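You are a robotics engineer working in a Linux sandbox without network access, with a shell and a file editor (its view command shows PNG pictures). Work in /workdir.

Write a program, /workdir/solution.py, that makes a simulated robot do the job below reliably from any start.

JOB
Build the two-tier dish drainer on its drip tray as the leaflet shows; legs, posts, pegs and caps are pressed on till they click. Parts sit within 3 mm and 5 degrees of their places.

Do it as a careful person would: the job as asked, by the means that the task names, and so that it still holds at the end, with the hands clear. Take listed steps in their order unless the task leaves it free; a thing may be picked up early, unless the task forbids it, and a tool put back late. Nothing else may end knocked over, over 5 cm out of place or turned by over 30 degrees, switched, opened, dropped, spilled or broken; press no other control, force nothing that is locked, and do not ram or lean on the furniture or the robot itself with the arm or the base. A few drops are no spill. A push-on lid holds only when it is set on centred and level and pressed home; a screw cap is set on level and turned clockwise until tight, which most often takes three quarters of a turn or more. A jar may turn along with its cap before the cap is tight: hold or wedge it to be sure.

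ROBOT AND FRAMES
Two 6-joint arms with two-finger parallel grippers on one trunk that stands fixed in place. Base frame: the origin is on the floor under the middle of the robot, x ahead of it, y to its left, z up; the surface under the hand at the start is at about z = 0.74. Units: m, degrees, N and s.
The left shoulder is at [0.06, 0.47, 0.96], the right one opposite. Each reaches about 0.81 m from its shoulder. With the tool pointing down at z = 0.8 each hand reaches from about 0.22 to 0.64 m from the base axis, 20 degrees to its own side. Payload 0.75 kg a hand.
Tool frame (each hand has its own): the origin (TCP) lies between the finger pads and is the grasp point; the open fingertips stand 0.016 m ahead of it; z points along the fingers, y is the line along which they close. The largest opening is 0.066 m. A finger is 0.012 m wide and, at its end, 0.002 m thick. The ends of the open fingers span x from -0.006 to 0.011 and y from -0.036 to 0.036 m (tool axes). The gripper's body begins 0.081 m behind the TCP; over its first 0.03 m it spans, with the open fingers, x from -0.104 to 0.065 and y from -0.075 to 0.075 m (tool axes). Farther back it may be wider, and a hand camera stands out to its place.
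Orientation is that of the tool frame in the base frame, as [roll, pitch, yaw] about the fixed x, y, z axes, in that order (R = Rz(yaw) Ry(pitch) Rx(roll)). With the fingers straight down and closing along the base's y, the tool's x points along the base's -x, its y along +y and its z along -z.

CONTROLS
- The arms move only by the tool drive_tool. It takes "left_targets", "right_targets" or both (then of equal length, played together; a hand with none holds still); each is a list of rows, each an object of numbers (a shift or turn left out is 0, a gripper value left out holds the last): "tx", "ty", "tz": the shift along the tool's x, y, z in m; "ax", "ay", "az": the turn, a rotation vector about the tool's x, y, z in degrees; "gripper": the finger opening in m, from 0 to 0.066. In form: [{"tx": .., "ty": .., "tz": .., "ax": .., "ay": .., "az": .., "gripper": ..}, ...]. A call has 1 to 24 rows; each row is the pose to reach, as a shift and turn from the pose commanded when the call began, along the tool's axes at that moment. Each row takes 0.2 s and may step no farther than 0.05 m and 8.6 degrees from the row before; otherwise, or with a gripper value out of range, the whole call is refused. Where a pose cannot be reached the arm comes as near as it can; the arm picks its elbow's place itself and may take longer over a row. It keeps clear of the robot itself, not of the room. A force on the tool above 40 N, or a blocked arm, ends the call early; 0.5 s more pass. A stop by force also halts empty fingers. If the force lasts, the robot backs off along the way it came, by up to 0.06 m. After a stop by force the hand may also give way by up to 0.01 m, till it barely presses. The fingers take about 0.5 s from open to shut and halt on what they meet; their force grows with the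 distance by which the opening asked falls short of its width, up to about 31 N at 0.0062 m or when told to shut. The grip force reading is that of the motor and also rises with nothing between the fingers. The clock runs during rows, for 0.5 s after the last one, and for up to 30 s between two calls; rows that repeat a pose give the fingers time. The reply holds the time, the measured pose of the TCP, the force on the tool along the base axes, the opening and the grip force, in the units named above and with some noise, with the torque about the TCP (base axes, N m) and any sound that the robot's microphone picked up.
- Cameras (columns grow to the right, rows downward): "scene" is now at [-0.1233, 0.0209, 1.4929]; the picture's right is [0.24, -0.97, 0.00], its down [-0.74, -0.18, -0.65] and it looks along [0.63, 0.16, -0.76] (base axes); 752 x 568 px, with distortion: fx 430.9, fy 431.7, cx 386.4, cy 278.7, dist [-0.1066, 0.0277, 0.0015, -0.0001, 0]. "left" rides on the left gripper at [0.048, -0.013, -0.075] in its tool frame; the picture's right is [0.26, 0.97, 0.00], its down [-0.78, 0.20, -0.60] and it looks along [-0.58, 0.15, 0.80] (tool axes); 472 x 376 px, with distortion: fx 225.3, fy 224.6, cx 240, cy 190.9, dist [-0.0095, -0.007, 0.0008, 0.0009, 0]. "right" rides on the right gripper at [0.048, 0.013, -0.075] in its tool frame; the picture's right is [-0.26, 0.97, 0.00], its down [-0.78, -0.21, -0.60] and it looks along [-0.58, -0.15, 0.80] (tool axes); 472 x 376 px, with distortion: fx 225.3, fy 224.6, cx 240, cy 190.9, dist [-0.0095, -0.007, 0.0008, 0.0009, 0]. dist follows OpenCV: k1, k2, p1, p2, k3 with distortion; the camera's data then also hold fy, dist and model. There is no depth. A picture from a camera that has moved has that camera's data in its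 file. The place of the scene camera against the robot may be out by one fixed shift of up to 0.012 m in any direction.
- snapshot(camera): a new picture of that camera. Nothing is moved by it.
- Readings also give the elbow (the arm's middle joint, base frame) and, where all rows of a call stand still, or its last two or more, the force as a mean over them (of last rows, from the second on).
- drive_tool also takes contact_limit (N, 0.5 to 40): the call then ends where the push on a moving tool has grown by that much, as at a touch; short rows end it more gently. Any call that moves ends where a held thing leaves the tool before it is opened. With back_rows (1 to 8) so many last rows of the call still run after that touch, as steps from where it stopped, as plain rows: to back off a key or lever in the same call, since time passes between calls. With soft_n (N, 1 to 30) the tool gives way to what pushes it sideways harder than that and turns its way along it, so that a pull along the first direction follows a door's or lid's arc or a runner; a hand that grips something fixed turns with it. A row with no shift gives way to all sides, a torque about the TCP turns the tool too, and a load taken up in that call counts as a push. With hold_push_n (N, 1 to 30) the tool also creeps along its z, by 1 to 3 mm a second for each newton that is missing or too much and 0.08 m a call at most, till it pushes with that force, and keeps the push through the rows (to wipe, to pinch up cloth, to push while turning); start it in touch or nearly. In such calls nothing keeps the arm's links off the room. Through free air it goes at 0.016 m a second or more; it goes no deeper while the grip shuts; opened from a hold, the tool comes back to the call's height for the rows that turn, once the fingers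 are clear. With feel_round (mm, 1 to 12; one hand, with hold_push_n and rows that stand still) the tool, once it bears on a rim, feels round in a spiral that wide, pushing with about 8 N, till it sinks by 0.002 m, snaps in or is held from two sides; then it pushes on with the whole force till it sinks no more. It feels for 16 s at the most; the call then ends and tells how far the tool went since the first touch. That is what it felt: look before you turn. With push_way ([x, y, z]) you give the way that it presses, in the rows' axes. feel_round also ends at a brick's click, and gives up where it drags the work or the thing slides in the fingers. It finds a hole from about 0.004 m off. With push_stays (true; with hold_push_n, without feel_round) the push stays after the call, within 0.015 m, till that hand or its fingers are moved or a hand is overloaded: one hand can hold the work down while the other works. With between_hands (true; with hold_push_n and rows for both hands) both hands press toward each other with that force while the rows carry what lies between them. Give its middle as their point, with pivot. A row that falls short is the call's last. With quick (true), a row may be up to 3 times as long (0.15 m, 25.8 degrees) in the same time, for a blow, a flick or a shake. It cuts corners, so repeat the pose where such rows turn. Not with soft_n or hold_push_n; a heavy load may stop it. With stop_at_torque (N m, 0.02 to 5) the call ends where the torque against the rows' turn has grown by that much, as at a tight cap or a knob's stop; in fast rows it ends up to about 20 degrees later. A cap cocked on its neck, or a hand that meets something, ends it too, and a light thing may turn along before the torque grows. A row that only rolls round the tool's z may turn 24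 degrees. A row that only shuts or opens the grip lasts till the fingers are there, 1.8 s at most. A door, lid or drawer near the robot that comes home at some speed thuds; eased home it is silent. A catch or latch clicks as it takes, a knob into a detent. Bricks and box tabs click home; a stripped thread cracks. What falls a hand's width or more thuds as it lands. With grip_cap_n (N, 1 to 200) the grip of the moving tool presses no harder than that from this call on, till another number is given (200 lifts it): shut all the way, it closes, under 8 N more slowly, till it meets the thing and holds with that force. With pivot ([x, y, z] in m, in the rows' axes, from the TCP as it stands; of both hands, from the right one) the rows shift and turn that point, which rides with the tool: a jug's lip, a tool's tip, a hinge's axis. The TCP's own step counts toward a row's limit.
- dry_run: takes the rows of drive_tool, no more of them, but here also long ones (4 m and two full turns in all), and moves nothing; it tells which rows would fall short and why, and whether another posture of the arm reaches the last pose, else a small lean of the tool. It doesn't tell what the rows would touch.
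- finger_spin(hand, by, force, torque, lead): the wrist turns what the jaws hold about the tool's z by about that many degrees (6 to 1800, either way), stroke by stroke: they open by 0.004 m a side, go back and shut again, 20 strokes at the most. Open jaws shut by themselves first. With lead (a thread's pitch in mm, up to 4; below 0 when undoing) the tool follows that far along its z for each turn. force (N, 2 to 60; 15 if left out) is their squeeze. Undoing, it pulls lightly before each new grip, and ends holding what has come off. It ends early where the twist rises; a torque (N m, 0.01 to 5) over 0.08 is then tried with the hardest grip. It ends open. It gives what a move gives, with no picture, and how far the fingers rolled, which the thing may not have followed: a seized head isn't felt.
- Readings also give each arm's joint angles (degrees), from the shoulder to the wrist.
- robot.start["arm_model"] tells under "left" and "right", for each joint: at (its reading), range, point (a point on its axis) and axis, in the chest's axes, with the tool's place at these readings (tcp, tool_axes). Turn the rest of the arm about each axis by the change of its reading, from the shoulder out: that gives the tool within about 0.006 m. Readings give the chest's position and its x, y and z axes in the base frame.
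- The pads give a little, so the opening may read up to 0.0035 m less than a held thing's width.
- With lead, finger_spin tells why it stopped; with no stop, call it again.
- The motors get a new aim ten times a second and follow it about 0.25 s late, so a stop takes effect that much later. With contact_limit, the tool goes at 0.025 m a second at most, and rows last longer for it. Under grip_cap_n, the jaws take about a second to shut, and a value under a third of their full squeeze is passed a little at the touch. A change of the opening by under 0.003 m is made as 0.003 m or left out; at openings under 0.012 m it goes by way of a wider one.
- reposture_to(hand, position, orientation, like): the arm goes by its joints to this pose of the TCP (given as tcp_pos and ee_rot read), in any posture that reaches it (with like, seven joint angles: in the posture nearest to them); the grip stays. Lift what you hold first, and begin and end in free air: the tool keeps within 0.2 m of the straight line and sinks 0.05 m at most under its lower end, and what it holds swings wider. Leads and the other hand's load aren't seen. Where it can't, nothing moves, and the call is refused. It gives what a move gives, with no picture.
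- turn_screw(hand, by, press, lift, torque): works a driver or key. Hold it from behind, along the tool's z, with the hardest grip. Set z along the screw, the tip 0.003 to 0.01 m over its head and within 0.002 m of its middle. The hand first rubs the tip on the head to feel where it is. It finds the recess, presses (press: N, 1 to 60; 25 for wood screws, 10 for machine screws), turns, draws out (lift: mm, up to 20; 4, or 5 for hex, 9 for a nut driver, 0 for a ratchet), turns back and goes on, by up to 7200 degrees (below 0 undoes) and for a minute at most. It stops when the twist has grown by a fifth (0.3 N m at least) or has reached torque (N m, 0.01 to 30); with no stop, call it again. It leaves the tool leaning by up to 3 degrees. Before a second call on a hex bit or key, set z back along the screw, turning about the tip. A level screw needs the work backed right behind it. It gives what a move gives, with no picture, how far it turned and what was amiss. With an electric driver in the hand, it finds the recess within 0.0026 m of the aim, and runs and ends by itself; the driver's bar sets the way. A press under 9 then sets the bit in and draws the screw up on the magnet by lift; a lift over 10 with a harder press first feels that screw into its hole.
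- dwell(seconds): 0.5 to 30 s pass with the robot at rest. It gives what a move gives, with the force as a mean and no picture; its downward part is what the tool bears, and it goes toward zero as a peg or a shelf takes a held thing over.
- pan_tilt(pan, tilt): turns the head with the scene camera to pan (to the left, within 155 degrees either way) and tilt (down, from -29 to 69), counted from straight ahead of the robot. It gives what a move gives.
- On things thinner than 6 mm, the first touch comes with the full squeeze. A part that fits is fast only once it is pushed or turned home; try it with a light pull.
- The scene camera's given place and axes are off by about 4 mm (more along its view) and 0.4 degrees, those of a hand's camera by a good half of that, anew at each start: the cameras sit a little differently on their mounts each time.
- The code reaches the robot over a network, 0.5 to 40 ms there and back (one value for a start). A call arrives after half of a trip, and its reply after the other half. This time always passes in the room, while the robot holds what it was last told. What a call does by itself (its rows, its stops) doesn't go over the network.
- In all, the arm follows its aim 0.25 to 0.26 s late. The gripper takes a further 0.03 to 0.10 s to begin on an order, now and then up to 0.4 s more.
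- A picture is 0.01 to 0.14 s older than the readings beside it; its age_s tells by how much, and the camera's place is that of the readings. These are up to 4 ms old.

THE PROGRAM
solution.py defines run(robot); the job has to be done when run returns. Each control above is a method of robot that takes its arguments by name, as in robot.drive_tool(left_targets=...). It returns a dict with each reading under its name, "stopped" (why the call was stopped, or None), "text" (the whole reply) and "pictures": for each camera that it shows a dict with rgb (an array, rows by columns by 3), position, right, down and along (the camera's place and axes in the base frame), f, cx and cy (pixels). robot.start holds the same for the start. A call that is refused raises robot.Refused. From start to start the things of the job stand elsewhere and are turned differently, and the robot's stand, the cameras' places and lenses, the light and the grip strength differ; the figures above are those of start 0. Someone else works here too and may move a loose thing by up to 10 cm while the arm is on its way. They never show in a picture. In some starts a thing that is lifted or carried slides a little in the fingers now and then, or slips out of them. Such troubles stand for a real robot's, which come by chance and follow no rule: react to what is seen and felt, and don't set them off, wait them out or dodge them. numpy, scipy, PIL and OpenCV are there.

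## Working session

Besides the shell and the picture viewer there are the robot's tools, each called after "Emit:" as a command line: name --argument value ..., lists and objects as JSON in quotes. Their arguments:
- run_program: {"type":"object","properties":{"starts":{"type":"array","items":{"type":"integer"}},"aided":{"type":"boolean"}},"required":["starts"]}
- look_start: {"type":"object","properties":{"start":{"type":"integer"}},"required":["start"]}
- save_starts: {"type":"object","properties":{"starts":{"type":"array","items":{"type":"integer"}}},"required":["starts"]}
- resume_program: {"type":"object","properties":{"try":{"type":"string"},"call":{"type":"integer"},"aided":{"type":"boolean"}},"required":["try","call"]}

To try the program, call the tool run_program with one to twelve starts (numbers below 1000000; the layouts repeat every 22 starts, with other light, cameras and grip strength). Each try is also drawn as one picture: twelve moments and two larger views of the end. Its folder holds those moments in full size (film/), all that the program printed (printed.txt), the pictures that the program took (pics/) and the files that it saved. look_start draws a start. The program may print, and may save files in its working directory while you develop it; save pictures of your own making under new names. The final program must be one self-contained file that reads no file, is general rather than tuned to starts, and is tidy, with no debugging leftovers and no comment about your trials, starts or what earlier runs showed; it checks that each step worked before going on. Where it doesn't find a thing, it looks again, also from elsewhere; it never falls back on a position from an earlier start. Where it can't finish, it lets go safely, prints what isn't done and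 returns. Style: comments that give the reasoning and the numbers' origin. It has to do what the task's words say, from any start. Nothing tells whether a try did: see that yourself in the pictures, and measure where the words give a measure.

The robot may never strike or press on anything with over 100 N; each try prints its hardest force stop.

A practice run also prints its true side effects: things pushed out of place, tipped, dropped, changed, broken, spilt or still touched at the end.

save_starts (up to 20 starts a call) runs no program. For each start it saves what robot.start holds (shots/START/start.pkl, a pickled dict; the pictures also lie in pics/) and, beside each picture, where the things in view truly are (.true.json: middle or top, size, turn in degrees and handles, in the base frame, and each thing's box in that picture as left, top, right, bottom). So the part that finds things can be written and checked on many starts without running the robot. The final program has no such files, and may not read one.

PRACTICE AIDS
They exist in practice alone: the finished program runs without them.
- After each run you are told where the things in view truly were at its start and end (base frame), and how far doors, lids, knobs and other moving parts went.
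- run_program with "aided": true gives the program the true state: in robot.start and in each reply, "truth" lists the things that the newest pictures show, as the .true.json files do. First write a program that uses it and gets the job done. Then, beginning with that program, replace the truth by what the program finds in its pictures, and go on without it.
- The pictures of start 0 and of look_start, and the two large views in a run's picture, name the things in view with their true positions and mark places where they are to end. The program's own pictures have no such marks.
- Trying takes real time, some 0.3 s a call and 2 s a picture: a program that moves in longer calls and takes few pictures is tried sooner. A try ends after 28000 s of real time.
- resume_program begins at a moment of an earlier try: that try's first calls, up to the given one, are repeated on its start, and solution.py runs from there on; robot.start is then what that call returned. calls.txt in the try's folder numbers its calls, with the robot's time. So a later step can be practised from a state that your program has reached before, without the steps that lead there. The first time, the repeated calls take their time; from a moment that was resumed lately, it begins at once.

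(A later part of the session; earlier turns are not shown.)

```bash
cd /workdir; cat src/a_geometry.py src/b_shapes.py
```

```text
import itertools
from collections import defaultdict

import cv2
import numpy as np
from scipy import ndimage
from scipy.linalg import block_diag
from scipy.optimize import linear_sum_assignment
from scipy.sparse.csgraph import dijkstra
from scipy.spatial import ConvexHull, cKDTree
from scipy.spatial.transform import Rotation

MM = 0.001
DEG = np.pi / 180
UP = np.array([0.0, 0.0, 1.0])
TABLE = 0.74


# ---------------------------------------------------------------- poses (4 x 4, single or stacked)

def length(v):
    return np.linalg.norm(v, axis=-1)


def unit(v):
    return np.asarray(v, float) / np.maximum(length(v), 1e-12)[..., None]


def turn(axis, degrees):
    """Rotation matrix about "x", "y" or "z"."""
    c, s = np.cos(np.multiply(degrees, DEG)), np.sin(np.multiply(degrees, DEG))
    i, j, k = {"x": (0, 1, 2), "y": (1, 2, 0), "z": (2, 0, 1)}[axis]
    R = np.zeros(np.shape(c) + (3, 3))
    R[..., i, i], R[..., j, j], R[..., k, k], R[..., j, k], R[..., k, j] = 1, c, c, -s, s
    return R


def pose(p=(0, 0, 0), R=np.eye(3)):
    T = np.zeros(np.broadcast_shapes(np.shape(p)[:-1], np.shape(R)[:-2]) + (4, 4))
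    T[..., :3, :3], T[..., :3, 3], T[..., 3, 3] = R, p, 1
    return T


def inv(T):
    R = np.swapaxes(T[..., :3, :3], -1, -2)
    return pose(-(R @ T[..., :3, 3:])[..., 0], R)


def apply(T, points):
    moved = np.asarray(points, float) @ np.swapaxes(T[..., :3, :3], -1, -2)
    return moved + (T[..., :3, 3] if np.ndim(points) == 1 else T[..., None, :3, 3])


def shifted(T, by):
    return pose(T[..., :3, 3] + by, T[..., :3, :3])


def from_six(v):
    """Pose from a shift and a rotation vector (radians)."""
    return pose(v[:3], cv2.Rodrigues(np.array(v[3:], float))[0])


def to_six(T):
    return np.concatenate([T[..., :3, 3], Rotation.from_matrix(T[..., :3, :3]).as_rotvec()], -1)


def cross_matrix(v):
    return np.cross(np.eye(3), v)


def carry(T):
    """Turns a small motion (six numbers) in the axes of T into the same motion in the outer axes."""
    R = T[:3, :3]
    return np.block([[R, cross_matrix(T[:3, 3]) @ R], [np.zeros((3, 3)), R]])


def spread_of(shift, degrees, T=np.eye(4)):
    """Covariance of a small motion with these deviations about the origin and in the axes of T."""
    sizes = np.r_[np.broadcast_to(shift, 3), np.broadcast_to(degrees, 3) * DEG]
    return carry(T) @ np.diag(sizes ** 2) @ carry(T).T


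def heading(v):
    return np.arctan2(v[..., 1], v[..., 0]) / DEG


def level(degrees):
    """Level unit vector with this heading."""
    return turn("z", degrees)[..., 0]


def wrap(degrees, period=360):
    return (degrees + period / 2) % period - period / 2


def angle(a, b):
    return np.arccos(np.clip((unit(a) * unit(b)).sum(-1), -1, 1)) / DEG


def swing(a, b):
    """The shortest rotation that takes direction a to direction b."""
    return from_six(np.r_[0, 0, 0, unit(np.cross(a, b)) * angle(a, b) * DEG])[:3, :3]


def between(A, B, shares):
    """Poses on the straight way from A to B."""
    step = to_six(inv(A) @ B)
    return np.array([A @ from_six(s * step) for s in shares])


def grid(*axes):
    return np.array(list(itertools.product(*axes)), float)
# ---------------------------------------------------------------- shapes

class Shape:
    """A rigid thing, made of straight edges, bodies of revolution about z and boxes (given in mm).

    lines: (from, to, wall, dark). Where a level face meets an upright one, `wall` is the
        upright one's normal and `dark` is -1 if it lies below the edge, +1 if above: lit from
        above it is the darker one, which tells an edge from its parallel neighbours.
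    rounds: (x, y, profile), the profile a list of (radius, z) that runs up the outside.
    boxes: (low corner, high corner); they hide what lies behind them, and are in the way.
    """

    def __init__(self, lines=(), rounds=(), boxes=()):
        self.lines = [(np.array(a) * MM, np.array(b) * MM, np.array(wall), dark) for a, b, wall, dark in lines]
        self.rounds = [(np.array([x, y, 0.0]) * MM, np.array(p, float) * MM) for x, y, p in rounds]
        self.boxes = np.array(boxes, float).reshape(-1, 2, 3) * MM
        # Each rising piece of a profile as (x, y, least radius, from z, to z, greatest radius).
        self.drums = np.array([(c[0], c[1], min(a[0], b[0]), a[1], b[1], max(a[0], b[0])) for c, p in self.rounds
                               for a, b in zip(p, p[1:]) if b[1] > a[1]]).reshape(-1, 6)
        ring = level(np.arange(0, 360, 30))
        self.pieces = [grid(*box.T) for box in self.boxes] + [
            np.vstack([c + r * ring + z * UP for r, z in p[i:i + 2]])
            for c, p in self.rounds for i in range(len(p) - 1) if p[i + 1, 1] > p[i, 1]]
        self.corners = np.vstack(self.pieces)
        self.low, self.high = self.corners.min(0), self.corners.max(0)

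    def distance(self, points):
        """How far these points are from the shape; negative inside."""
        x, y, z = points.T[:, None]
        (x0, y0, z0), (x1, y1, z1) = self.boxes.transpose(1, 2, 0)[..., None]
        cx, cy, _, foot, top, radius = self.drums.T[..., None]
        nearest = np.full(len(points), np.inf)
        for out in ([np.maximum(x0 - x, x - x1), np.maximum(y0 - y, y - y1), np.maximum(z0 - z, z - z1)],
                    [np.hypot(x - cx, y - cy) - radius, np.maximum(foot - z, z - top)]):
            gap = np.sqrt(sum(np.maximum(o, 0) ** 2 for o in out)) + np.minimum(np.max(out, 0), 0)
            nearest = np.minimum(nearest, gap.min(0, initial=np.inf))
        return nearest

    def edges(self, eye, focal, spacing, upright):
        """Rows (point, tangent, way to the dark side or 0), about `spacing` pixels apart."""
        rows = [np.zeros((0, 9))]

        def straight(a, b, dark=0):
            way, middle = b - a, (a + b) / 2 - eye
            far, size = np.sqrt(middle @ middle), np.sqrt(way @ way)
            across = np.sqrt(max(size ** 2 - (way @ middle / far) ** 2, 0))
            n = int(min(across * focal / max(far, 0.05) / spacing + 0.5, 70))
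            if n:
                rows.append(np.c_[a + (np.arange(n)[:, None] + 0.5) / n * way,
                                  np.tile(np.r_[way / size, 0, 0, dark], (n, 1))])

        for a, b, wall, dark in self.lines:
            straight(a, b, dark * (wall @ (eye - a) > 0 and eye[2] > a[2]))
        for centre, profile in self.rounds:
            e = eye - centre
            run = np.diff(profile, axis=0)
            normal = unit(run[:, ::-1] * (1, -1))
            reach = np.hypot(e[0], e[1])
            # A face is seen where normal_r * reach * cos(bearing) exceeds this.
            limit = normal[:, 0] * profile[:-1, 0] + normal[:, 1] * (profile[:-1, 1] - e[2])
            for i in range(len(run)):
                if abs(limit[i]) < normal[i, 0] * reach:
                    for side in (1, -1):
                        out = level(heading(e) + side * np.arccos(limit[i] / normal[i, 0] / reach) / DEG)
                        straight(*(centre + r * out + z * UP for r, z in profile[i:i + 2]))
            for i in range(1, len(run)):
                r, z = profile[i]
                far = max(np.hypot(reach, e[2] - z), 0.03)
                n = int(np.clip(2 * np.pi * r * focal / far / spacing * 1.3, 8, 80))
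                a = np.arange(n) * 2 * np.pi / n
                out, zero = np.c_[np.cos(a), np.sin(a), np.zeros(n)], np.zeros(n)
                below, above = (normal[k, 0] * (out @ e) > limit[k] for k in (i - 1, i))
                crease = below & above & (normal[i - 1] @ normal[i] < 0.6)
                dark = upright * crease * (run[i, 1] if normal[i, 1] < normal[i - 1, 1] else -run[i - 1, 1])
                ring = np.c_[centre + r * out + z * UP, -out[:, 1], out[:, 0], zero, zero, zero, np.sign(dark)]
                rows.append(ring[(below != above) | crease])
        return np.vstack(rows)

    def hides(self, eye, points, grow=-0.3 * MM):
        """Which of these points lie behind the shape (or inside it), seen from the eye."""
        ray = points - eye
        ray[np.abs(ray) < 1e-9] = 1e-9
        hidden = np.zeros(len(points), bool)
        if len(self.boxes):
            a = (self.boxes[:, None, 0] - grow - eye) / ray
            b = (self.boxes[:, None, 1] + grow - eye) / ray
            enter, leave = np.minimum(a, b).max(2), np.maximum(a, b).min(2)
            hidden |= ((enter < leave) & (enter < 1) & (leave > 0)).any(0)
        if len(self.drums):
            off = eye[:2] - self.drums[:, :2]
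            qa, qb = (ray[:, :2] ** 2).sum(1), off @ ray[:, :2].T
            root = qb ** 2 - qa * ((off ** 2).sum(1) - (self.drums[:, 2] + grow) ** 2)[:, None]
            half = np.sqrt(np.maximum(root, 0))
            a = (self.drums[:, 3:4] - grow - eye[2]) / ray[:, 2]
            b = (self.drums[:, 4:5] + grow - eye[2]) / ray[:, 2]
            enter = np.maximum((-qb - half) / qa, np.minimum(a, b))
            leave = np.minimum((half - qb) / qa, np.maximum(a, b))
            hidden |= ((enter < leave) & (enter < 1) & (leave > 0)).any(0)
        return hidden


def skin(pieces, spacing):
    """Points about `spacing` apart on the faces of convex pieces, with their corners first."""
    points = [piece[ConvexHull(piece).vertices] for piece in pieces]
    for piece in pieces:
        for triangle in piece[ConvexHull(piece).simplices]:
            n = int(length(triangle - np.roll(triangle, 1, 0)).max() / spacing * 1.5) + 1
            points.append(np.array([(i, j, n - i - j) for i in range(n + 1) for j in range(n + 1 - i)]) / n @ triangle)
    points = np.vstack(points)
    tree, kept = cKDTree(points), np.ones(len(points), bool)
    for i in range(len(points)):
        if kept[i]:
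            kept[[k for k in tree.query_ball_point(points[i], 0.75 * spacing) if k != i]] = False
    return points[kept]


def rectangle(x, y, z, outward=1, dark=0, gap=0):
    """The edges of a level rectangle, on walls that face outward (1) or inward (-1), less its corners."""
    corners = np.array([(x, y, z), (-x, y, z), (-x, -y, z), (x, -y, z)], float)
    return [(a + gap * unit(b - a), b - gap * unit(b - a), outward * np.cross(b - a, UP), dark)
            for a, b in zip(corners, np.roll(corners, -1, 0))]


def walls(x, y, thick, z0, z1):
    """Four walls round a rectangle whose outer half sizes are x and y."""
    return [((-x, y - thick, z0), (x, y, z1)), ((-x, -y, z0), (x, thick - y, z1)),
            ((x - thick, -y, z0), (x, y, z1)), ((-x, -y, z0), (thick - x, y, z1))]


def spigot(radius, z0, z1, chamfer=1.4):
    return [(radius, z0), (radius, z1 - chamfer), (radius - chamfer, z1), (0, z1)]


# ---------------------------------------------------------------- the kit
# Sizes in mm, measured by fitting these outlines to close-up pictures of the parts. Every part
# has its origin in the middle of its underside and z up as it stands in the finished drainer.

CORNERS = grid((-110, 110), (-65, 65))
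RACK_X, RING_X = -35.0, 124.8          # middle of the rack and of the cup's ring along the tray
TRAY_FLOOR, STUD_SEAT = 5.9, 10.0
LEG_RISE, TIER_RISE, POST_RISE = 30.0, 29.9, 95.1   # from a part's underside to the seat of the next
PEG_PITCH, PEG_SEAT = 65.8, 6.4
WALL_X, WALL_Y, WALL_TOP = 112.8, 67.8, 26.7        # a tier's walls, to their middle


def tray_shape():
    x, y, wall, top = 165.2, 86.0, 2.8, 16.6
    lines = (rectangle(x, y, top, 1, -1) + rectangle(x - wall, y - wall, top, -1, -1) + rectangle(x, y, 2.7)
             + rectangle(x - wall, y - wall, TRAY_FLOOR, -1, 1))
    stud = [(15, TRAY_FLOOR), (11.9, TRAY_FLOOR), (11.9, STUD_SEAT)] + spigot(5.8, STUD_SEAT, 22.2)
    ring = [(35, TRAY_FLOOR), (30.1, TRAY_FLOOR), (30.1, 18.4), (25.5, 18.4), (25.5, TRAY_FLOOR)]
    return Shape(lines, [(RACK_X + a, b, stud) for a, b in CORNERS] + [(RING_X, 0, ring)],
                 walls(x, y, wall, 0, top) + [((-x, -y, 0), (x, y, TRAY_FLOOR))])


def tier_shape(ribbed):
    """A frame with a sleeve at each corner, nine slats and a centre strip; ribs or three studs on it."""
    half, floor, slat, strip = 1.6, 4.15, 4.75, 12.8
    x, y, slats = WALL_X + half, WALL_Y + half, np.arange(-88, 89, 22)
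    lines = (rectangle(x, y, WALL_TOP, 1, -1, 17) + rectangle(x, y, 0.3, gap=17)
             + rectangle(x - 2 * half, y - 2 * half, WALL_TOP, -1, -1, 14))
    boxes = walls(x, y, 2 * half, 0, WALL_TOP) + [((-x, -strip, 0), (x, strip, floor))]
    rounds = [(a, b, [(0, 0), (13, 0), (13, TIER_RISE)] + spigot(5.7, TIER_RISE, 42.2, 0.9)) for a, b in CORNERS]
    for a, b in zip(np.r_[2 * half - x, slats + slat], np.r_[slats - slat, x - 2 * half]):
        lines += [((a, s * strip, floor), (b, s * strip, floor), (0, s, 0), -1) for s in (1, -1)]
    for at in slats:
        boxes.append(((at - slat, -y, 0), (at + slat, y, floor)))
        for s, t in grid((1, -1), (1, -1)):
            lines.append(((at + s * slat, t * strip, floor), (at + s * slat, t * 66, floor), (s, 0, 0), -1))
        if ribbed:
            boxes += [((at - 1.45, -wide, floor), (at + 1.45, wide, top)) for wide, top in ((28, 22), (34, 13))]
            for s in (1, -1):
                foot, top = np.array([at + s * 1.45, 39.6, floor]), np.array([at + s * 1.45, 27.8, 22])
                other = np.array([1, -1, 1])
                lines += [(a, b, (s, 0, 0), dark) for a, b, dark in (
                    (top, top * other, -1), (foot, foot * other, 1), (foot, top, 0), (foot * other, top * other, 0))]
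    if not ribbed:
        stud = [(12.8, floor), (11.8, floor), (11.8, PEG_SEAT)] + spigot(4.4, PEG_SEAT, 17.6, 0.9)
        rounds += [(k * PEG_PITCH, 0, stud) for k in (-1, 0, 1)]
    return Shape(lines, rounds, boxes)


def turned(profile):
    return Shape(rounds=[(0, 0, profile)])


def tube(rise):
    """A leg or post: a socket below, a spigot above."""
    return turned([(6.1, 3), (6.1, 0), (10.35, 0), (10.35, rise)] + spigot(5.8, rise, rise + 12.1))


SHAPES = {
    "tray": tray_shape(), "plate tier": tier_shape(True), "glass tier": tier_shape(False),
    "leg": tube(LEG_RISE), "post": tube(POST_RISE),
    "cup": turned([(0, 0), (23.6, 0), (25.4, 42), (27.2, 85), (25.0, 85), (24.0, 65)]),
    "peg": turned([(4.7, 3), (4.7, 0), (11.25, 0), (11.25, 12), (9.35, 37), (7.45, 61.7), (6.7, 64.6), (4.8, 67),
                   (2.5, 68.1), (0, 68.5)]),
    "cap": turned([(0, 0), (12.05, 0), (12.05, 13), (11.3, 17), (7.8, 19.6), (4, 20.7), (0, 21)]),
}
```

```bash
cd /workdir; cat src/c_vision.py src/d_arm.py
```

```text
# ---------------------------------------------------------------- pictures

TURN_WEIGHT = 11.0   # ten degrees between two edges' directions count as two pixels between them


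class View:
    """One picture with its lens; all geometry in it is in the camera's own frame."""

    def __init__(self, picture):
        self.rgb = np.ascontiguousarray(picture["rgb"], np.uint8)
        self.focal = np.array([picture["f"], picture.get("fy", picture["f"])])
        self.centre = np.array([picture["cx"], picture["cy"]])
        self.lens = np.array(picture.get("dist", np.zeros(5)), float)
        u, _, v = np.linalg.svd(np.array([picture[k] for k in ("right", "down", "along")], float).T)
        self.pose = pose(picture["position"], u @ v)
        self.free = np.ones(self.rgb.shape[:2], np.uint8)
        self.tree = None

    def project(self, points):
        x, y = np.moveaxis(points[..., :2] / np.maximum(points[..., 2:], 1e-3), -1, 0)
        r = np.minimum(x * x + y * y, 3.0)
        k1, k2, p1, p2, k3 = self.lens
        bend = 1 + r * (k1 + r * (k2 + r * k3))
        return np.stack([x * bend + 2 * p1 * x * y + p2 * (r + 2 * x * x),
                         y * bend + 2 * p2 * x * y + p1 * (r + 2 * y * y)], -1) * self.focal + self.centre

    def rays(self, pixels):
        K = np.array([[self.focal[0], 0, self.centre[0]], [0, self.focal[1], self.centre[1]], [0, 0, 1]])
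        xy = cv2.undistortPoints(np.array(pixels, float).reshape(-1, 1, 2), K, self.lens)[:, 0]
        return np.c_[xy, np.ones(len(xy))]

    def on_level(self, pixels, z):
        """Where these pixels lie (base frame) if they are at height z."""
        rays = self.rays(pixels) @ self.pose[:3, :3].T
        return self.pose[:3, 3] + rays * (z - self.pose[2, 3]) / np.minimum(rays[:, 2:], -1e-3)

    def cover(self, points, margin=3):
        """Marks the convex body with these corners as hiding what is behind it."""
        points = points[points[:, 2] > 0.004]
        if len(points) > 2:
            hull = cv2.convexHull(np.clip(self.project(points), -3000, 3000).round().astype(np.int32))
            cv2.fillConvexPoly(self.free, hull, 0)
            cv2.polylines(self.free, [hull], True, 0, 2 * margin)

    def shows(self, points):
        u, v = self.project(points).round().astype(int).T
        rows, columns = self.free.shape
        inside = (points[:, 2] > 0.01) & (u > 2) & (v > 2) & (u < columns - 3) & (v < rows - 3)
        return inside & (self.free[np.clip(v, 0, rows - 1), np.clip(u, 0, columns - 1)] > 0)

    def find_edges(self):
        """Edge points to a fraction of a pixel, indexed by place and direction."""
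        if self.tree is not None:
            return
        # The root lifts the dark tones, in which legs and fingers differ.
        image = cv2.GaussianBlur(255 * (self.rgb.astype(np.float32) / 255) ** 0.75, (0, 0), 0.8)
        gx, gy = (cv2.Scharr(image, cv2.CV_32F, *d) / 32 for d in ((1, 0), (0, 1)))
        xx, xy, yy = (gx * gx).mean(2), (gx * gy).mean(2), (gy * gy).mean(2)
        way = 0.5 * np.arctan2(2 * xy, xx - yy)
        size = np.sqrt(0.5 * (xx + yy + np.hypot(xx - yy, 2 * xy)))
        noise = max(float(np.percentile(size, 25)), 0.35)
        dx, dy = (np.int16(64 * size * f(way)) for f in (np.cos, np.sin))
        v, u = np.nonzero(cv2.Canny(dx, dy, 64 * 2.2 * noise, 64 * 4.5 * noise, L2gradient=True))
        way = way[v, u]
        normal = np.c_[np.cos(way), np.sin(way)]
        before, after = (ndimage.map_coordinates(size, [v + s * normal[:, 1], u + s * normal[:, 0]], order=1)
                         for s in (-1, 1))
        peak = 0.5 * (before - after) / np.minimum(before + after - 2 * size[v, u], -1e-6)
        self.edge_at = np.c_[u, v] + np.clip(peak, -0.7, 0.7)[:, None] * normal
        brighter = normal[:, 0] * gx[v, u].sum(1) + normal[:, 1] * gy[v, u].sum(1)
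        self.edge_normal, self.edge_size = normal * np.where(brighter < 0, -1, 1)[:, None], size[v, u]
        self.tree = cKDTree(np.c_[self.edge_at, TURN_WEIGHT * self.edge_normal])
        # For 16 directions: how near each pixel is to a clear edge of that direction (0 to 1).
        way = np.arctan2(self.edge_normal[:, 1], self.edge_normal[:, 0]) / DEG
        self.near = np.zeros((16,) + self.free.shape, np.float32)
        for k in range(16):
            chosen = np.abs(wrap(way - 22.5 * k)) < 18
            self.near[k, v[chosen], u[chosen]] = np.minimum(self.edge_size[chosen] / 5, 1)
            self.near[k] = cv2.GaussianBlur(cv2.dilate(self.near[k], np.ones((3, 3), np.uint8)), (0, 0), 1.2)

    def visible(self, T, parts, blockers=(), spacing=4.0):
        """The edges to be seen of parts [(shape, pose in the frame T)], in that frame.

        blockers: (shape, pose in the camera's frame) of other things that may be in the way.
        """
        found = []
        for shape, where in parts:
            upright = (self.pose @ T @ where)[2, 2] > 0.9
            rows = shape.edges(inv(T @ where)[:3, 3], self.focal[0], spacing, upright)
            found.append(np.c_[apply(where, rows[:, :3]), rows[:, 3:6] @ where[:3, :3].T,
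                               rows[:, 6:] @ where[:3, :3].T])
        found = np.vstack(found)
        found = found[self.shows(apply(T, found[:, :3]))]
        for shape, where, grow in ([(s, T @ w, -0.3 * MM) for s, w in parts]
                                   + [(s, w, 1.5 * MM) for s, w in blockers]):
            back = inv(where)
            found = found[~shape.hides(back[:3, 3], apply(back @ T, found[:, :3]), grow)]
        return found

    def outline(self, T, edges):
        """Pixels of these edges, their normals (to the bright side), and where that side is known."""
        pixels, ahead, dark = (self.project(apply(T, edges[:, :3] + step))
                               for step in (0, 1e-4 * edges[:, 3:6], 1e-4 * edges[:, 6:]))
        normal = unit((ahead - pixels)[:, ::-1] * (1, -1) + 1e-12)
        side = ((dark - pixels) * normal).sum(1)
        return pixels, normal * np.where(side > 0, -1, 1)[:, None], side != 0

    def match(self, T, edges, within):
        """For each edge point the distance to the picture's nearest like edge, and its slope by T."""
        pixels, normal, sided = self.outline(T, edges)
        (gap, index), (other_gap, other) = (
            self.tree.query(np.c_[pixels, s * TURN_WEIGHT * normal], distance_upper_bound=within + 2.5)
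            for s in (1, -1))
        swap = ~sided & (other_gap < gap)
        found = np.isfinite(gap) | swap
        index = np.where(found, np.where(swap, other, index), 0)
        error = np.where(found, ((self.edge_at[index] - pixels) * normal).sum(1), 1e3)
        seen = apply(T, edges[:, :3])
        pull = normal * self.focal / seen[:, 2:]
        pull = np.c_[pull, -(pull * seen[:, :2]).sum(1) / seen[:, 2]] @ T[:3, :3]
        return error, np.c_[pull, np.cross(edges[:, :3], pull)]

    def settle(self, T, edges, prior, widths):
        """Gauss-Newton on the edges' distances, with a Tukey weight that narrows step by step."""
        expected, stiffness = prior
        for width in widths:
            error, slope = self.match(T, edges, width)
            weight = np.maximum(1 - (error / width) ** 2, 0) ** 2
            # Neighbouring points err alike, so each counts as if it were good to 1 pixel only.
            known = (slope.T * weight) @ slope
            step = np.linalg.solve(known + stiffness, slope.T @ (weight * error)
                                   - stiffness @ to_six(inv(expected) @ T))
            T = T @ from_six(step)
        return T, known, np.exp(-0.5 * (error / 0.8) ** 2).mean()

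    def fit(self, parts, expected, spread, blockers=(), tries=8):
        """Fits the pose of parts in the camera's frame to the picture's edges.

        spread: covariance of the shift and turn by which `expected` may be off, in its own axes.
        """
        self.find_edges()
        spread = np.diag(np.square(spread)) if np.ndim(spread) == 1 else spread
        prior = (expected, np.linalg.inv(spread))
        edges, spacing = self.visible(expected, parts, blockers), 3.0
        if len(edges) < 50:   # a small or distant thing
            edges, spacing = self.visible(expected, parts, blockers, 1.5), 1.5
        if len(edges) < 12:
            return Fit(expected, np.zeros((6, 6)), 0.0, len(edges))
        few = edges[::max(1, len(edges) // 200)]

        def tried(start, widths):
            T, _, share = self.settle(start, few, prior, widths)
            off = to_six(inv(expected) @ T)
            return share - 0.003 * off @ prior[1] @ off, T

        best = max((tried(T, (8, 6, 5, 4, 3, 2.5, 2, 2)) for T in self.guesses(expected, spread, few, tries)),
                   key=lambda b: b[0])
        # A fit may hang on a neighbouring edge: shake it along the ways that it is least sure of.
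        root = np.linalg.cholesky(spread)
        slope = self.match(best[1], few, 2)[1] @ root
        sizes, ways = np.linalg.eigh(slope.T @ slope / len(few))
        for size, way in zip(sizes, ways.T):
            if np.sqrt(max(size, 0)) > 0.8:
                shake = root @ way * 2.2 / np.sqrt(size)
                best = max([best] + [tried(best[1] @ from_six(s * shake), (3, 3, 2.5, 2, 2)) for s in (1, -1)],
                           key=lambda b: b[0])
        T = best[1]
        for widths in ((3, 2.5, 2), (2, 1.6, 1.6, 1.6)):
            edges = self.visible(T, parts, blockers, spacing)
            if len(edges) < 12:
                return Fit(expected, np.zeros((6, 6)), 0.0, len(edges))
            T, known, share = self.settle(T, edges, prior, widths)
        return Fit(T, known, share, len(edges))

    def guesses(self, expected, spread, edges, count):
        """Starting poses: the likeliest ways to be off, each scored by the edges that it meets."""
        pixels, normal, sided = self.outline(expected, edges)
        root = np.linalg.cholesky(spread)
        moves = np.array([self.project(apply(expected @ from_six(1e-2 * v), edges[:, :3])) - pixels
                          for v in root.T]) * 1e2
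        ways, sizes, _ = np.linalg.svd(moves.reshape(6, -1) / np.sqrt(len(edges)), full_matrices=False)
        # A grid about 3 pixels fine, out to 3 standard deviations, along the four main ways.
        fine = max(3.0, (np.prod(np.maximum(6 * sizes[:4], 3.0)) / 6000) ** 0.25)
        axes = [np.arange(-int(3 * s / fine), int(3 * s / fine) + 1) * fine / s for s in sizes[:4]]
        grid = np.array(list(itertools.product(*axes))) @ ways[:, :4].T
        grid = grid[np.linalg.norm(grid, axis=1) < 3.3]
        moved = pixels + (grid @ moves.reshape(6, -1)).reshape(len(grid), -1, 2)
        u, v = (np.clip(moved[..., k].round().astype(int), 0, self.free.shape[1 - k] - 1) for k in (0, 1))
        way = np.round(np.arctan2(normal[:, 1], normal[:, 0]) / np.pi * 8).astype(int) % 16
        near = np.maximum(self.near[way, v, u], self.near[(way + 8) % 16, v, u] * ~sided)
        chosen = []
        for i in np.argsort(0.004 * (grid ** 2).sum(1) - near.mean(1))[:200]:
            if len(chosen) < count and all(np.abs(moved[i] - moved[k]).mean() > 2.0 for k in chosen):
                chosen.append(i)
        return [expected] + [expected @ from_six(root @ grid[i]) for i in chosen]


class Fit:
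    """A fitted pose, the information the picture gave on it, and the share found of `count` edge points."""

    def __init__(self, T, known, share, count):
        self.pose, self.known, self.share, self.count = T, known, share, count
# ---------------------------------------------------------------- the arms
# Joints in degrees: waist, shoulder, elbow, forearm roll, wrist pitch, wrist roll. The left arm's
# waist and rolls read mirrored; here both arms count alike. Lengths and ranges are arm_model's.

UPPER_ARM, FOREARM, HAND = np.array([0.06, 0.0, 0.3]), 0.3, 0.1997
JOINT_LOW = np.array([-110, -60, 15, -168, 17, -168])   # elbow and wrist are singular when straight
JOINT_HIGH = np.array([110, 70, 160, 168, 108, 168])  # bent further, the gripper nears the forearm
JOINT_GIVE = np.array([3, 0.4, 3, 3, 3, 3])           # what is left beyond these; the shoulder's limit is its stop
STIFFNESS = np.array([43, 190, 230, 78, 110, 10]) * DEG   # N m per degree, from pressing on the table
SCATTER = np.repeat([0.4 * MM, 0.18 * DEG], 3)            # by which the tool ends otherwise when a move is repeated
DOWN = np.diag([-1.0, 1.0, -1.0])
WIDE = 0.066
# The hand cameras on their tools as the pictures' data give them: shift (mm), rotation vector (degrees).
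CAMERA_MOUNT = {"left": (47.8, -12.6, -74.7, -31.14, -23.98, 72.43), "right": (47.8, 12.6, -74.3, -25.68, -33.38, 100.8)}


def chain(q):
    """Elbow, wrist and tool pose for joints q, counted from the shoulder."""
    upper = turn("z", q[..., 0]) @ turn("y", q[..., 1])
    fore = upper @ turn("y", q[..., 2] - 90)
    R = fore @ turn("x", q[..., 3]) @ turn("y", q[..., 4]) @ turn("x", q[..., 5]) @ turn("y", 90)
    elbow = upper @ UPPER_ARM
    wrist = elbow + FOREARM * fore[..., 0]
    return elbow, wrist, pose(wrist + HAND * R[..., 2], R)


def joints_for(T):
    """Joints (elbow up, wrist pitch positive) for tool poses counted from the shoulder; nan if too far."""
    wrist = T[..., :3, 3] - HAND * T[..., :3, 2]
    far, upper = length(wrist), length(UPPER_ARM)
    rise = np.arcsin(wrist[..., 2] / far) / DEG
    with np.errstate(invalid="ignore"):
        a = np.arccos((upper ** 2 + far ** 2 - FOREARM ** 2) / (2 * upper * far)) / DEG
        b = np.arccos((FOREARM ** 2 + far ** 2 - upper ** 2) / (2 * FOREARM * far)) / DEG
    shoulder = np.arctan2(UPPER_ARM[2], UPPER_ARM[0]) / DEG - rise - a
    M = turn("y", rise - b) @ turn("z", -heading(wrist)) @ T[..., :3, :3] @ turn("y", -90)
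    return np.stack([heading(wrist), shoulder, 90 - shoulder - rise + b,
                     np.arctan2(M[..., 1, 0], -M[..., 2, 0]) / DEG, np.arccos(np.clip(M[..., 0, 0], -1, 1)) / DEG,
                     np.arctan2(M[..., 0, 1], M[..., 0, 2]) / DEG], -1)


def jacobian(q):
    """Shift of the TCP and turn of the tool (base axes, columns) per radian of each joint."""
    here, moved = chain(q)[2], chain(q + 1e-3 * np.eye(6))[2]
    return np.c_[moved[:, :3, 3] - here[:3, 3],
                 Rotation.from_matrix(moved[:, :3, :3] @ here[:3, :3].T).as_rotvec()].T / (1e-3 * DEG)


def gravity_load(q):
    """Rough torque (N m) of the arm's weight on each joint: 9, 5 and 9 N at elbow, wrist and gripper."""
    elbow, wrist, tool = chain(q + 1e-3 * np.vstack([np.zeros(6), np.eye(6)]))
    energy = 9 * elbow[:, 2] + 14 * wrist[:, 2] + 9 * 0.08 * tool[:, 2, 2]
    return (energy[0] - energy[1:]) / (1e-3 * DEG)


def finger_pieces():
    """One finger as convex pieces (tool axes, y from its pad), fitted to its outline in pictures."""
    wedge = [(10.4, 0, 15.3), (0, 0, 16.8), (10.4, 2.2, 15.3), (0, 2.2, 16.8), (-22, 21.5, -36), (15.6, 22.3, -21),
             (14, 5, -37), (-27, 7.7, -60)]
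    knuckle = [(20 + 9 * x, y, -49.7 + 9 * z) for x, z, _ in level(np.arange(0, 360, 30)) for y in (7.5, 26.1)]
    root = [(24, 7.5, -52), (24, 27, -52), (28, 7.5, -80), (28, 27, -80), (-27, 8, -60), (-27, 8, -80),
            (-27, 27, -80), (-22, 27, -45), (14, 5, -37)]
    return [np.array(piece) * MM for piece in (wedge, knuckle, root)]


def body_pieces():
    """The gripper's rail, its motor and wrist, the hand camera, and the box on its bracket opposite."""
    rail = np.vstack([grid((-35, 35), (-45, 45), (-81, -100)), grid((-20, 20), (-75, 75), (-81, -100))])
    box = [(x, y, z) for x, z in ((-102, -96), (-63, -113), (-112, -117), (-73, -135)) for y in (-21, 21)]
    return [np.array(piece) * MM for piece in (
        rail, grid((-35, 25), (-32, 32), (-100, -225)), grid((43, 65), (-24, 24), (-73, -97)), box)]


FINGER, BODY = finger_pieces(), body_pieces()
FINGER_SKIN = np.vstack([skin(FINGER[:1], 6 * MM), skin(FINGER[1:], 16 * MM)])
BODY_SKIN = np.vstack([skin(BODY[:2], 24 * MM), skin(BODY[2:], 18 * MM)])


def both_fingers(points, opening):
    return [(points + (0, opening / 2, 0)) * (1, side, 1) for side in (1, -1)]


class Trouble(Exception):
    """A step did not go as planned; the work is looked over and planned anew."""


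class Arm:
    """One arm. `q` and `tool` are where it truly is, as far as the calibration knows."""

    def __init__(self, robot, name):
        self.robot, self.name = robot, name
        self.side = 1 if name == "left" else -1
        self.mirror = np.array([-self.side, 1, 1, -self.side, 1, -self.side])
        self.shoulder = np.array([0.06, 0.47 * self.side, 0.96])
        # What the calibration finds: joint offsets, the camera's place on the hand, the shoulder's shift.
        self.errors = np.zeros(15)
        self.take_in(robot.start)
        self.mount = from_six(np.array(CAMERA_MOUNT[name]) * np.repeat([MM, DEG], 3))
        self.aim = None      # the commanded joints; unknown at first and after a stop
        self.unsure = True   # whether that is a guess
        self.load = None     # the part in the fingers
        self.source = None   # where that was taken from
        self.clicked = False
        self.mishaps = defaultdict(float)   # for each kind of part, what its grasps cost more for having failed
        self.looks = self.views = 0   # pictures taken, and those of them that served to calibrate
        # A joint comes to rest at aim + a + b load - way (c + d |load|), in degrees; learnt while moving.
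        self.lag = np.array([[0, 0, 0.26, 0], [0, 0.13, 0.12, 0.07], [0, 0.12, 0.33, 0.03],
                             [0, 0.2, 0.1, 0], [0, 0.2, 0.05, 0], [0, 0, 0.15, 0]])
        self.lag_spread = np.diag(np.tile([0.1, 0.04, 0.1, 0.03], 6)) ** 2

    def take_in(self, reply):
        self.reply = reply
        self.opening, self.force = reply[self.name + "_opening"], np.array(reply[self.name + "_contact_force"])
        # The joints read to 0.1 degrees only; the pose, read to 0.1 mm, refines them.
        q = np.delete(reply[self.name + "_joint angles"], 2) * self.mirror
        R = Rotation.from_euler("xyz", reply[self.name + "_ee_rot"], degrees=True).as_matrix()
        T = chain(q)[2]
        off = np.r_[reply[self.name + "_tcp_pos"] - self.shoulder - T[:3, 3],
                    Rotation.from_matrix(R @ T[:3, :3].T).as_rotvec()]
        weight = np.repeat([1 / (0.15 * MM), 1 / (0.05 * DEG)], 3)
        slope = weight[:, None] * jacobian(q) * DEG
        self.reading = q + np.linalg.solve(slope.T @ slope + np.eye(6) / 0.1 ** 2, slope.T @ (weight * off))

    @property
    def q(self):
        return self.reading + self.errors[:6]

    @property
    def origin(self):
        return self.shoulder + self.errors[12:]

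    @property
    def tool(self):
        return self.tool_at(self.q)

    @property
    def eye(self):
        """The hand camera in the tool's frame."""
        return self.mount @ from_six(self.errors[6:12])

    @property
    def camera(self):
        return self.tool @ self.eye

    def tool_at(self, q):
        return shifted(chain(q)[2], self.origin)

    def joints(self, T):
        return joints_for(shifted(T, -self.origin))

    def room(self, q, give=0):
        """Degrees to the nearest limit of a joint; negative or nan where the pose cannot be taken."""
        read = q - self.errors[:6]
        return (np.minimum(read - JOINT_LOW, JOINT_HIGH - read) + give * JOINT_GIVE).min(-1)

    def hulls(self):
        """The corners of convex bodies that hold the whole arm."""
        elbow, wrist, tool = chain(self.q)
        joints, cube = np.array([-0.15 * UP, 0 * UP, elbow, wrist]) + self.origin, grid(*[(-0.06, 0.06)] * 3)
        hand = np.vstack(BODY + both_fingers(np.vstack(FINGER), self.opening))
        if self.load is not None:
            hand = np.vstack([hand, apply(self.load.pose, self.load.shape.corners)])
        return [np.vstack([a + cube, b + cube]) for a, b in zip(joints, joints[1:])] + [
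            (apply(self.tool, hand)[:, None] + cube / 5).reshape(-1, 3)]

    def lag_terms(self, q, way):
        load = gravity_load(q)
        return np.c_[np.ones(6), load, -way, -way * np.abs(load)]

    def send(self, aims, opening=None):
        """Drives through these commanded joints, one row each."""
        for first in range(0, len(aims), 24):
            batch = np.array(aims[first:first + 24])
            steps = to_six(inv(chain(self.aim)[2]) @ chain(batch)[2]) / np.repeat([1, DEG], 3)
            rows = [dict(zip(("tx", "ty", "tz", "ax", "ay", "az"), map(float, step))) for step in steps]
            if opening is not None:
                rows = [dict(row, gripper=float(opening)) for row in rows]
            held = self.opening
            self.take_in(self.robot.drive_tool(**{self.name + "_targets": rows}))
            self.aim = batch[-1]
            self.clicked |= any(line.startswith("heard") and ("snap" in line or "click" in line)
                                for line in self.reply["text"].splitlines())
            stopped = self.reply["stopped"] or "out of reach" in self.reply["text"] and "out of reach"
            if stopped:
                self.aim = None
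            if self.load is not None and (self.opening < 0.5 * held or "left the tool" in str(stopped)):
                lost, self.load = self.load, None
                raise Trouble(f"the {lost.kind} slipped out of the {self.name} hand")
            if stopped:
                raise Trouble(f"the {self.name} arm stopped: {stopped}")

    def follow(self, waypoints, opening=None, pace=1.0, push=None):
        """Goes through these true joints, at this share of the top speed.

        Each joint is aimed beyond its goal by its sag and friction. push: a force (base axes)
        that the tool is to exert at the last waypoint; the joints' springs are wound up for it.
        """
        before = at = self.reading
        aims, way = [], np.zeros(6)
        for goal in np.array(waypoints) - self.errors[:6]:
            before = np.where(np.abs(goal - at) > 0.12, at, before)   # where each joint last set out from
            way, at = np.clip((goal - before) / 0.12, -1, 1), goal
            aims.append(goal - (self.lag_terms(goal, way) * self.lag).sum(1))
        if push is not None:
            wound = jacobian(at)[:3].T @ push / STIFFNESS
            aims[-1] = at + wound - (self.lag_terms(at, np.clip(wound / 0.5, -1, 1)) * self.lag).sum(1)
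        rows = [self.aim]
        for aim in aims:
            fine = chain(np.linspace(rows[-1], aim, 21))[2]
            steps = to_six(inv(fine[:-1]) @ fine[1:])
            # A row may be 0.05 m and 8.6 degrees long.
            count = 20 * max(length(steps[:, :3]).max() / 0.048, length(steps[:, 3:]).max() / (8.3 * DEG)) / pace
            rows += list(np.linspace(rows[-1], aim, int(count) + 2)[1:])
        self.send(rows[1:] + rows[-1:] * 2, opening)   # two still rows let the joints come to rest
        if push is None:
            self.learn(way, np.abs(self.reading - before))

    def learn(self, way, moved):
        """A Kalman step on the lag of those joints that slid up to their rest in free air."""
        terms = block_diag(*self.lag_terms(self.reading, way))
        # The rule holds only locally: after a long way, its constant part has to be learnt anew.
        self.lag_spread += np.diag(np.tile([0.02 ** 2 + 0.1 ** 2 * min(moved.max() / 20, 1), 0, 0, 0], 6))
        miss = self.reading - self.aim - terms @ self.lag.ravel()
        # A joint that stuck tells something only if it should have slid.
        slid = (np.abs(way) == 1) & ((moved > 0.1) | (miss * way < 0))
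        scatter = np.linalg.solve(jacobian(self.reading) * DEG, np.diag(SCATTER))[slid]
        terms, miss = terms[slid], miss[slid]
        trust = np.linalg.inv(terms @ self.lag_spread @ terms.T + scatter @ scatter.T + 0.05 ** 2 * np.eye(len(miss)))
        if miss @ trust @ miss < 50:
            gain = self.lag_spread @ terms.T @ trust
            self.lag += (gain @ miss).reshape(6, 4)
            self.lag_spread -= gain @ terms @ self.lag_spread

    def slide(self, T, pace=0.25, push=None, via=()):
        """Takes the tool straight to pose T."""
        count = int(length(T[:3, 3] - self.tool[:3, 3]) / 0.02) + 1
        waypoints = self.joints(np.array([*via, *between(self.tool, T, np.arange(1, count + 1) / count)]))
        if not (self.room(waypoints, 3) > 0).all():
            raise Trouble(f"the {self.name} arm cannot go straight on")
        self.follow(waypoints, None, pace, push)

    def settle(self, T, within=0.8 * MM, point=(0, 0, 0)):
        """Corrects until this point of the tool is about that near to its place; returns how far it is off.

        In a stretched arm the tool's scatter is half a degree at the elbow, which shoulder and wrist
        make up for only if none of them sticks. So the hand is drawn in a little and comes anew.
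        """
        inward = unit((self.origin - T[:3, 3]) * (1, 1, 0))
        aside = np.cross(UP, inward)
        for tries in range(6):
            off = apply(self.tool, point) - apply(T, point)
            twist = length(to_six(inv(T) @ self.tool)[3:]) / DEG
            if max(length(off * (1, 1, 0.5)) / within, twist / 0.7) < 1 + 0.15 * tries or tries == 5:
                return length(off)
            across = np.sign(off @ aside) * (abs(off @ aside) > 0.5 * MM)   # so that the waist slides too
            back = shifted(T, 2.5 * MM * (inward + UP) + 2 * MM * across * aside)
            self.slide(T, via=[back, back])

    def raised(self, T, by):
        """Pose T raised by so much, or by as much of it as the joints allow."""
        poses = shifted(T, np.linspace(0, by, 9)[:, None] * UP)
        return poses[int(np.cumprod(self.room(self.joints(poses[1:]), 1) > 0).sum())]

    def grip(self, opening):
        self.send([self.aim], opening)

    def look(self):
        """A picture of the hand camera, at its calibrated place and with the fingers masked."""
        view = View(self.robot.snapshot(camera=self.name)["pictures"][self.name])
        view.pose = self.camera
        self.looks += 1
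        for piece in FINGER:
            for finger in both_fingers(piece, self.opening):
                view.cover(apply(inv(self.eye), finger), 5)
        return view

    def resting_aim(self):
        return self.reading - (self.lag_terms(self.reading, np.zeros(6)) * self.lag).sum(1)

    def reset_aim(self):
        """Rows count from the commanded pose, which no reading tells; an absolute move makes it known."""
        aim = self.resting_aim()
        T = shifted(chain(aim)[2], self.shoulder)
        try:
            self.take_in(self.robot.reposture_to(
                hand=self.name, position=T[:3, 3].tolist(), like=np.insert(aim * self.mirror, 2, 0).tolist(),
                orientation=Rotation.from_matrix(T[:3, :3]).as_euler("xyz", degrees=True).tolist()))
            self.aim, self.unsure = aim, False
        except self.robot.Refused:   # too near to something; after a stop, the measured pose is the commanded one
            self.aim, self.unsure = self.reading, True
```

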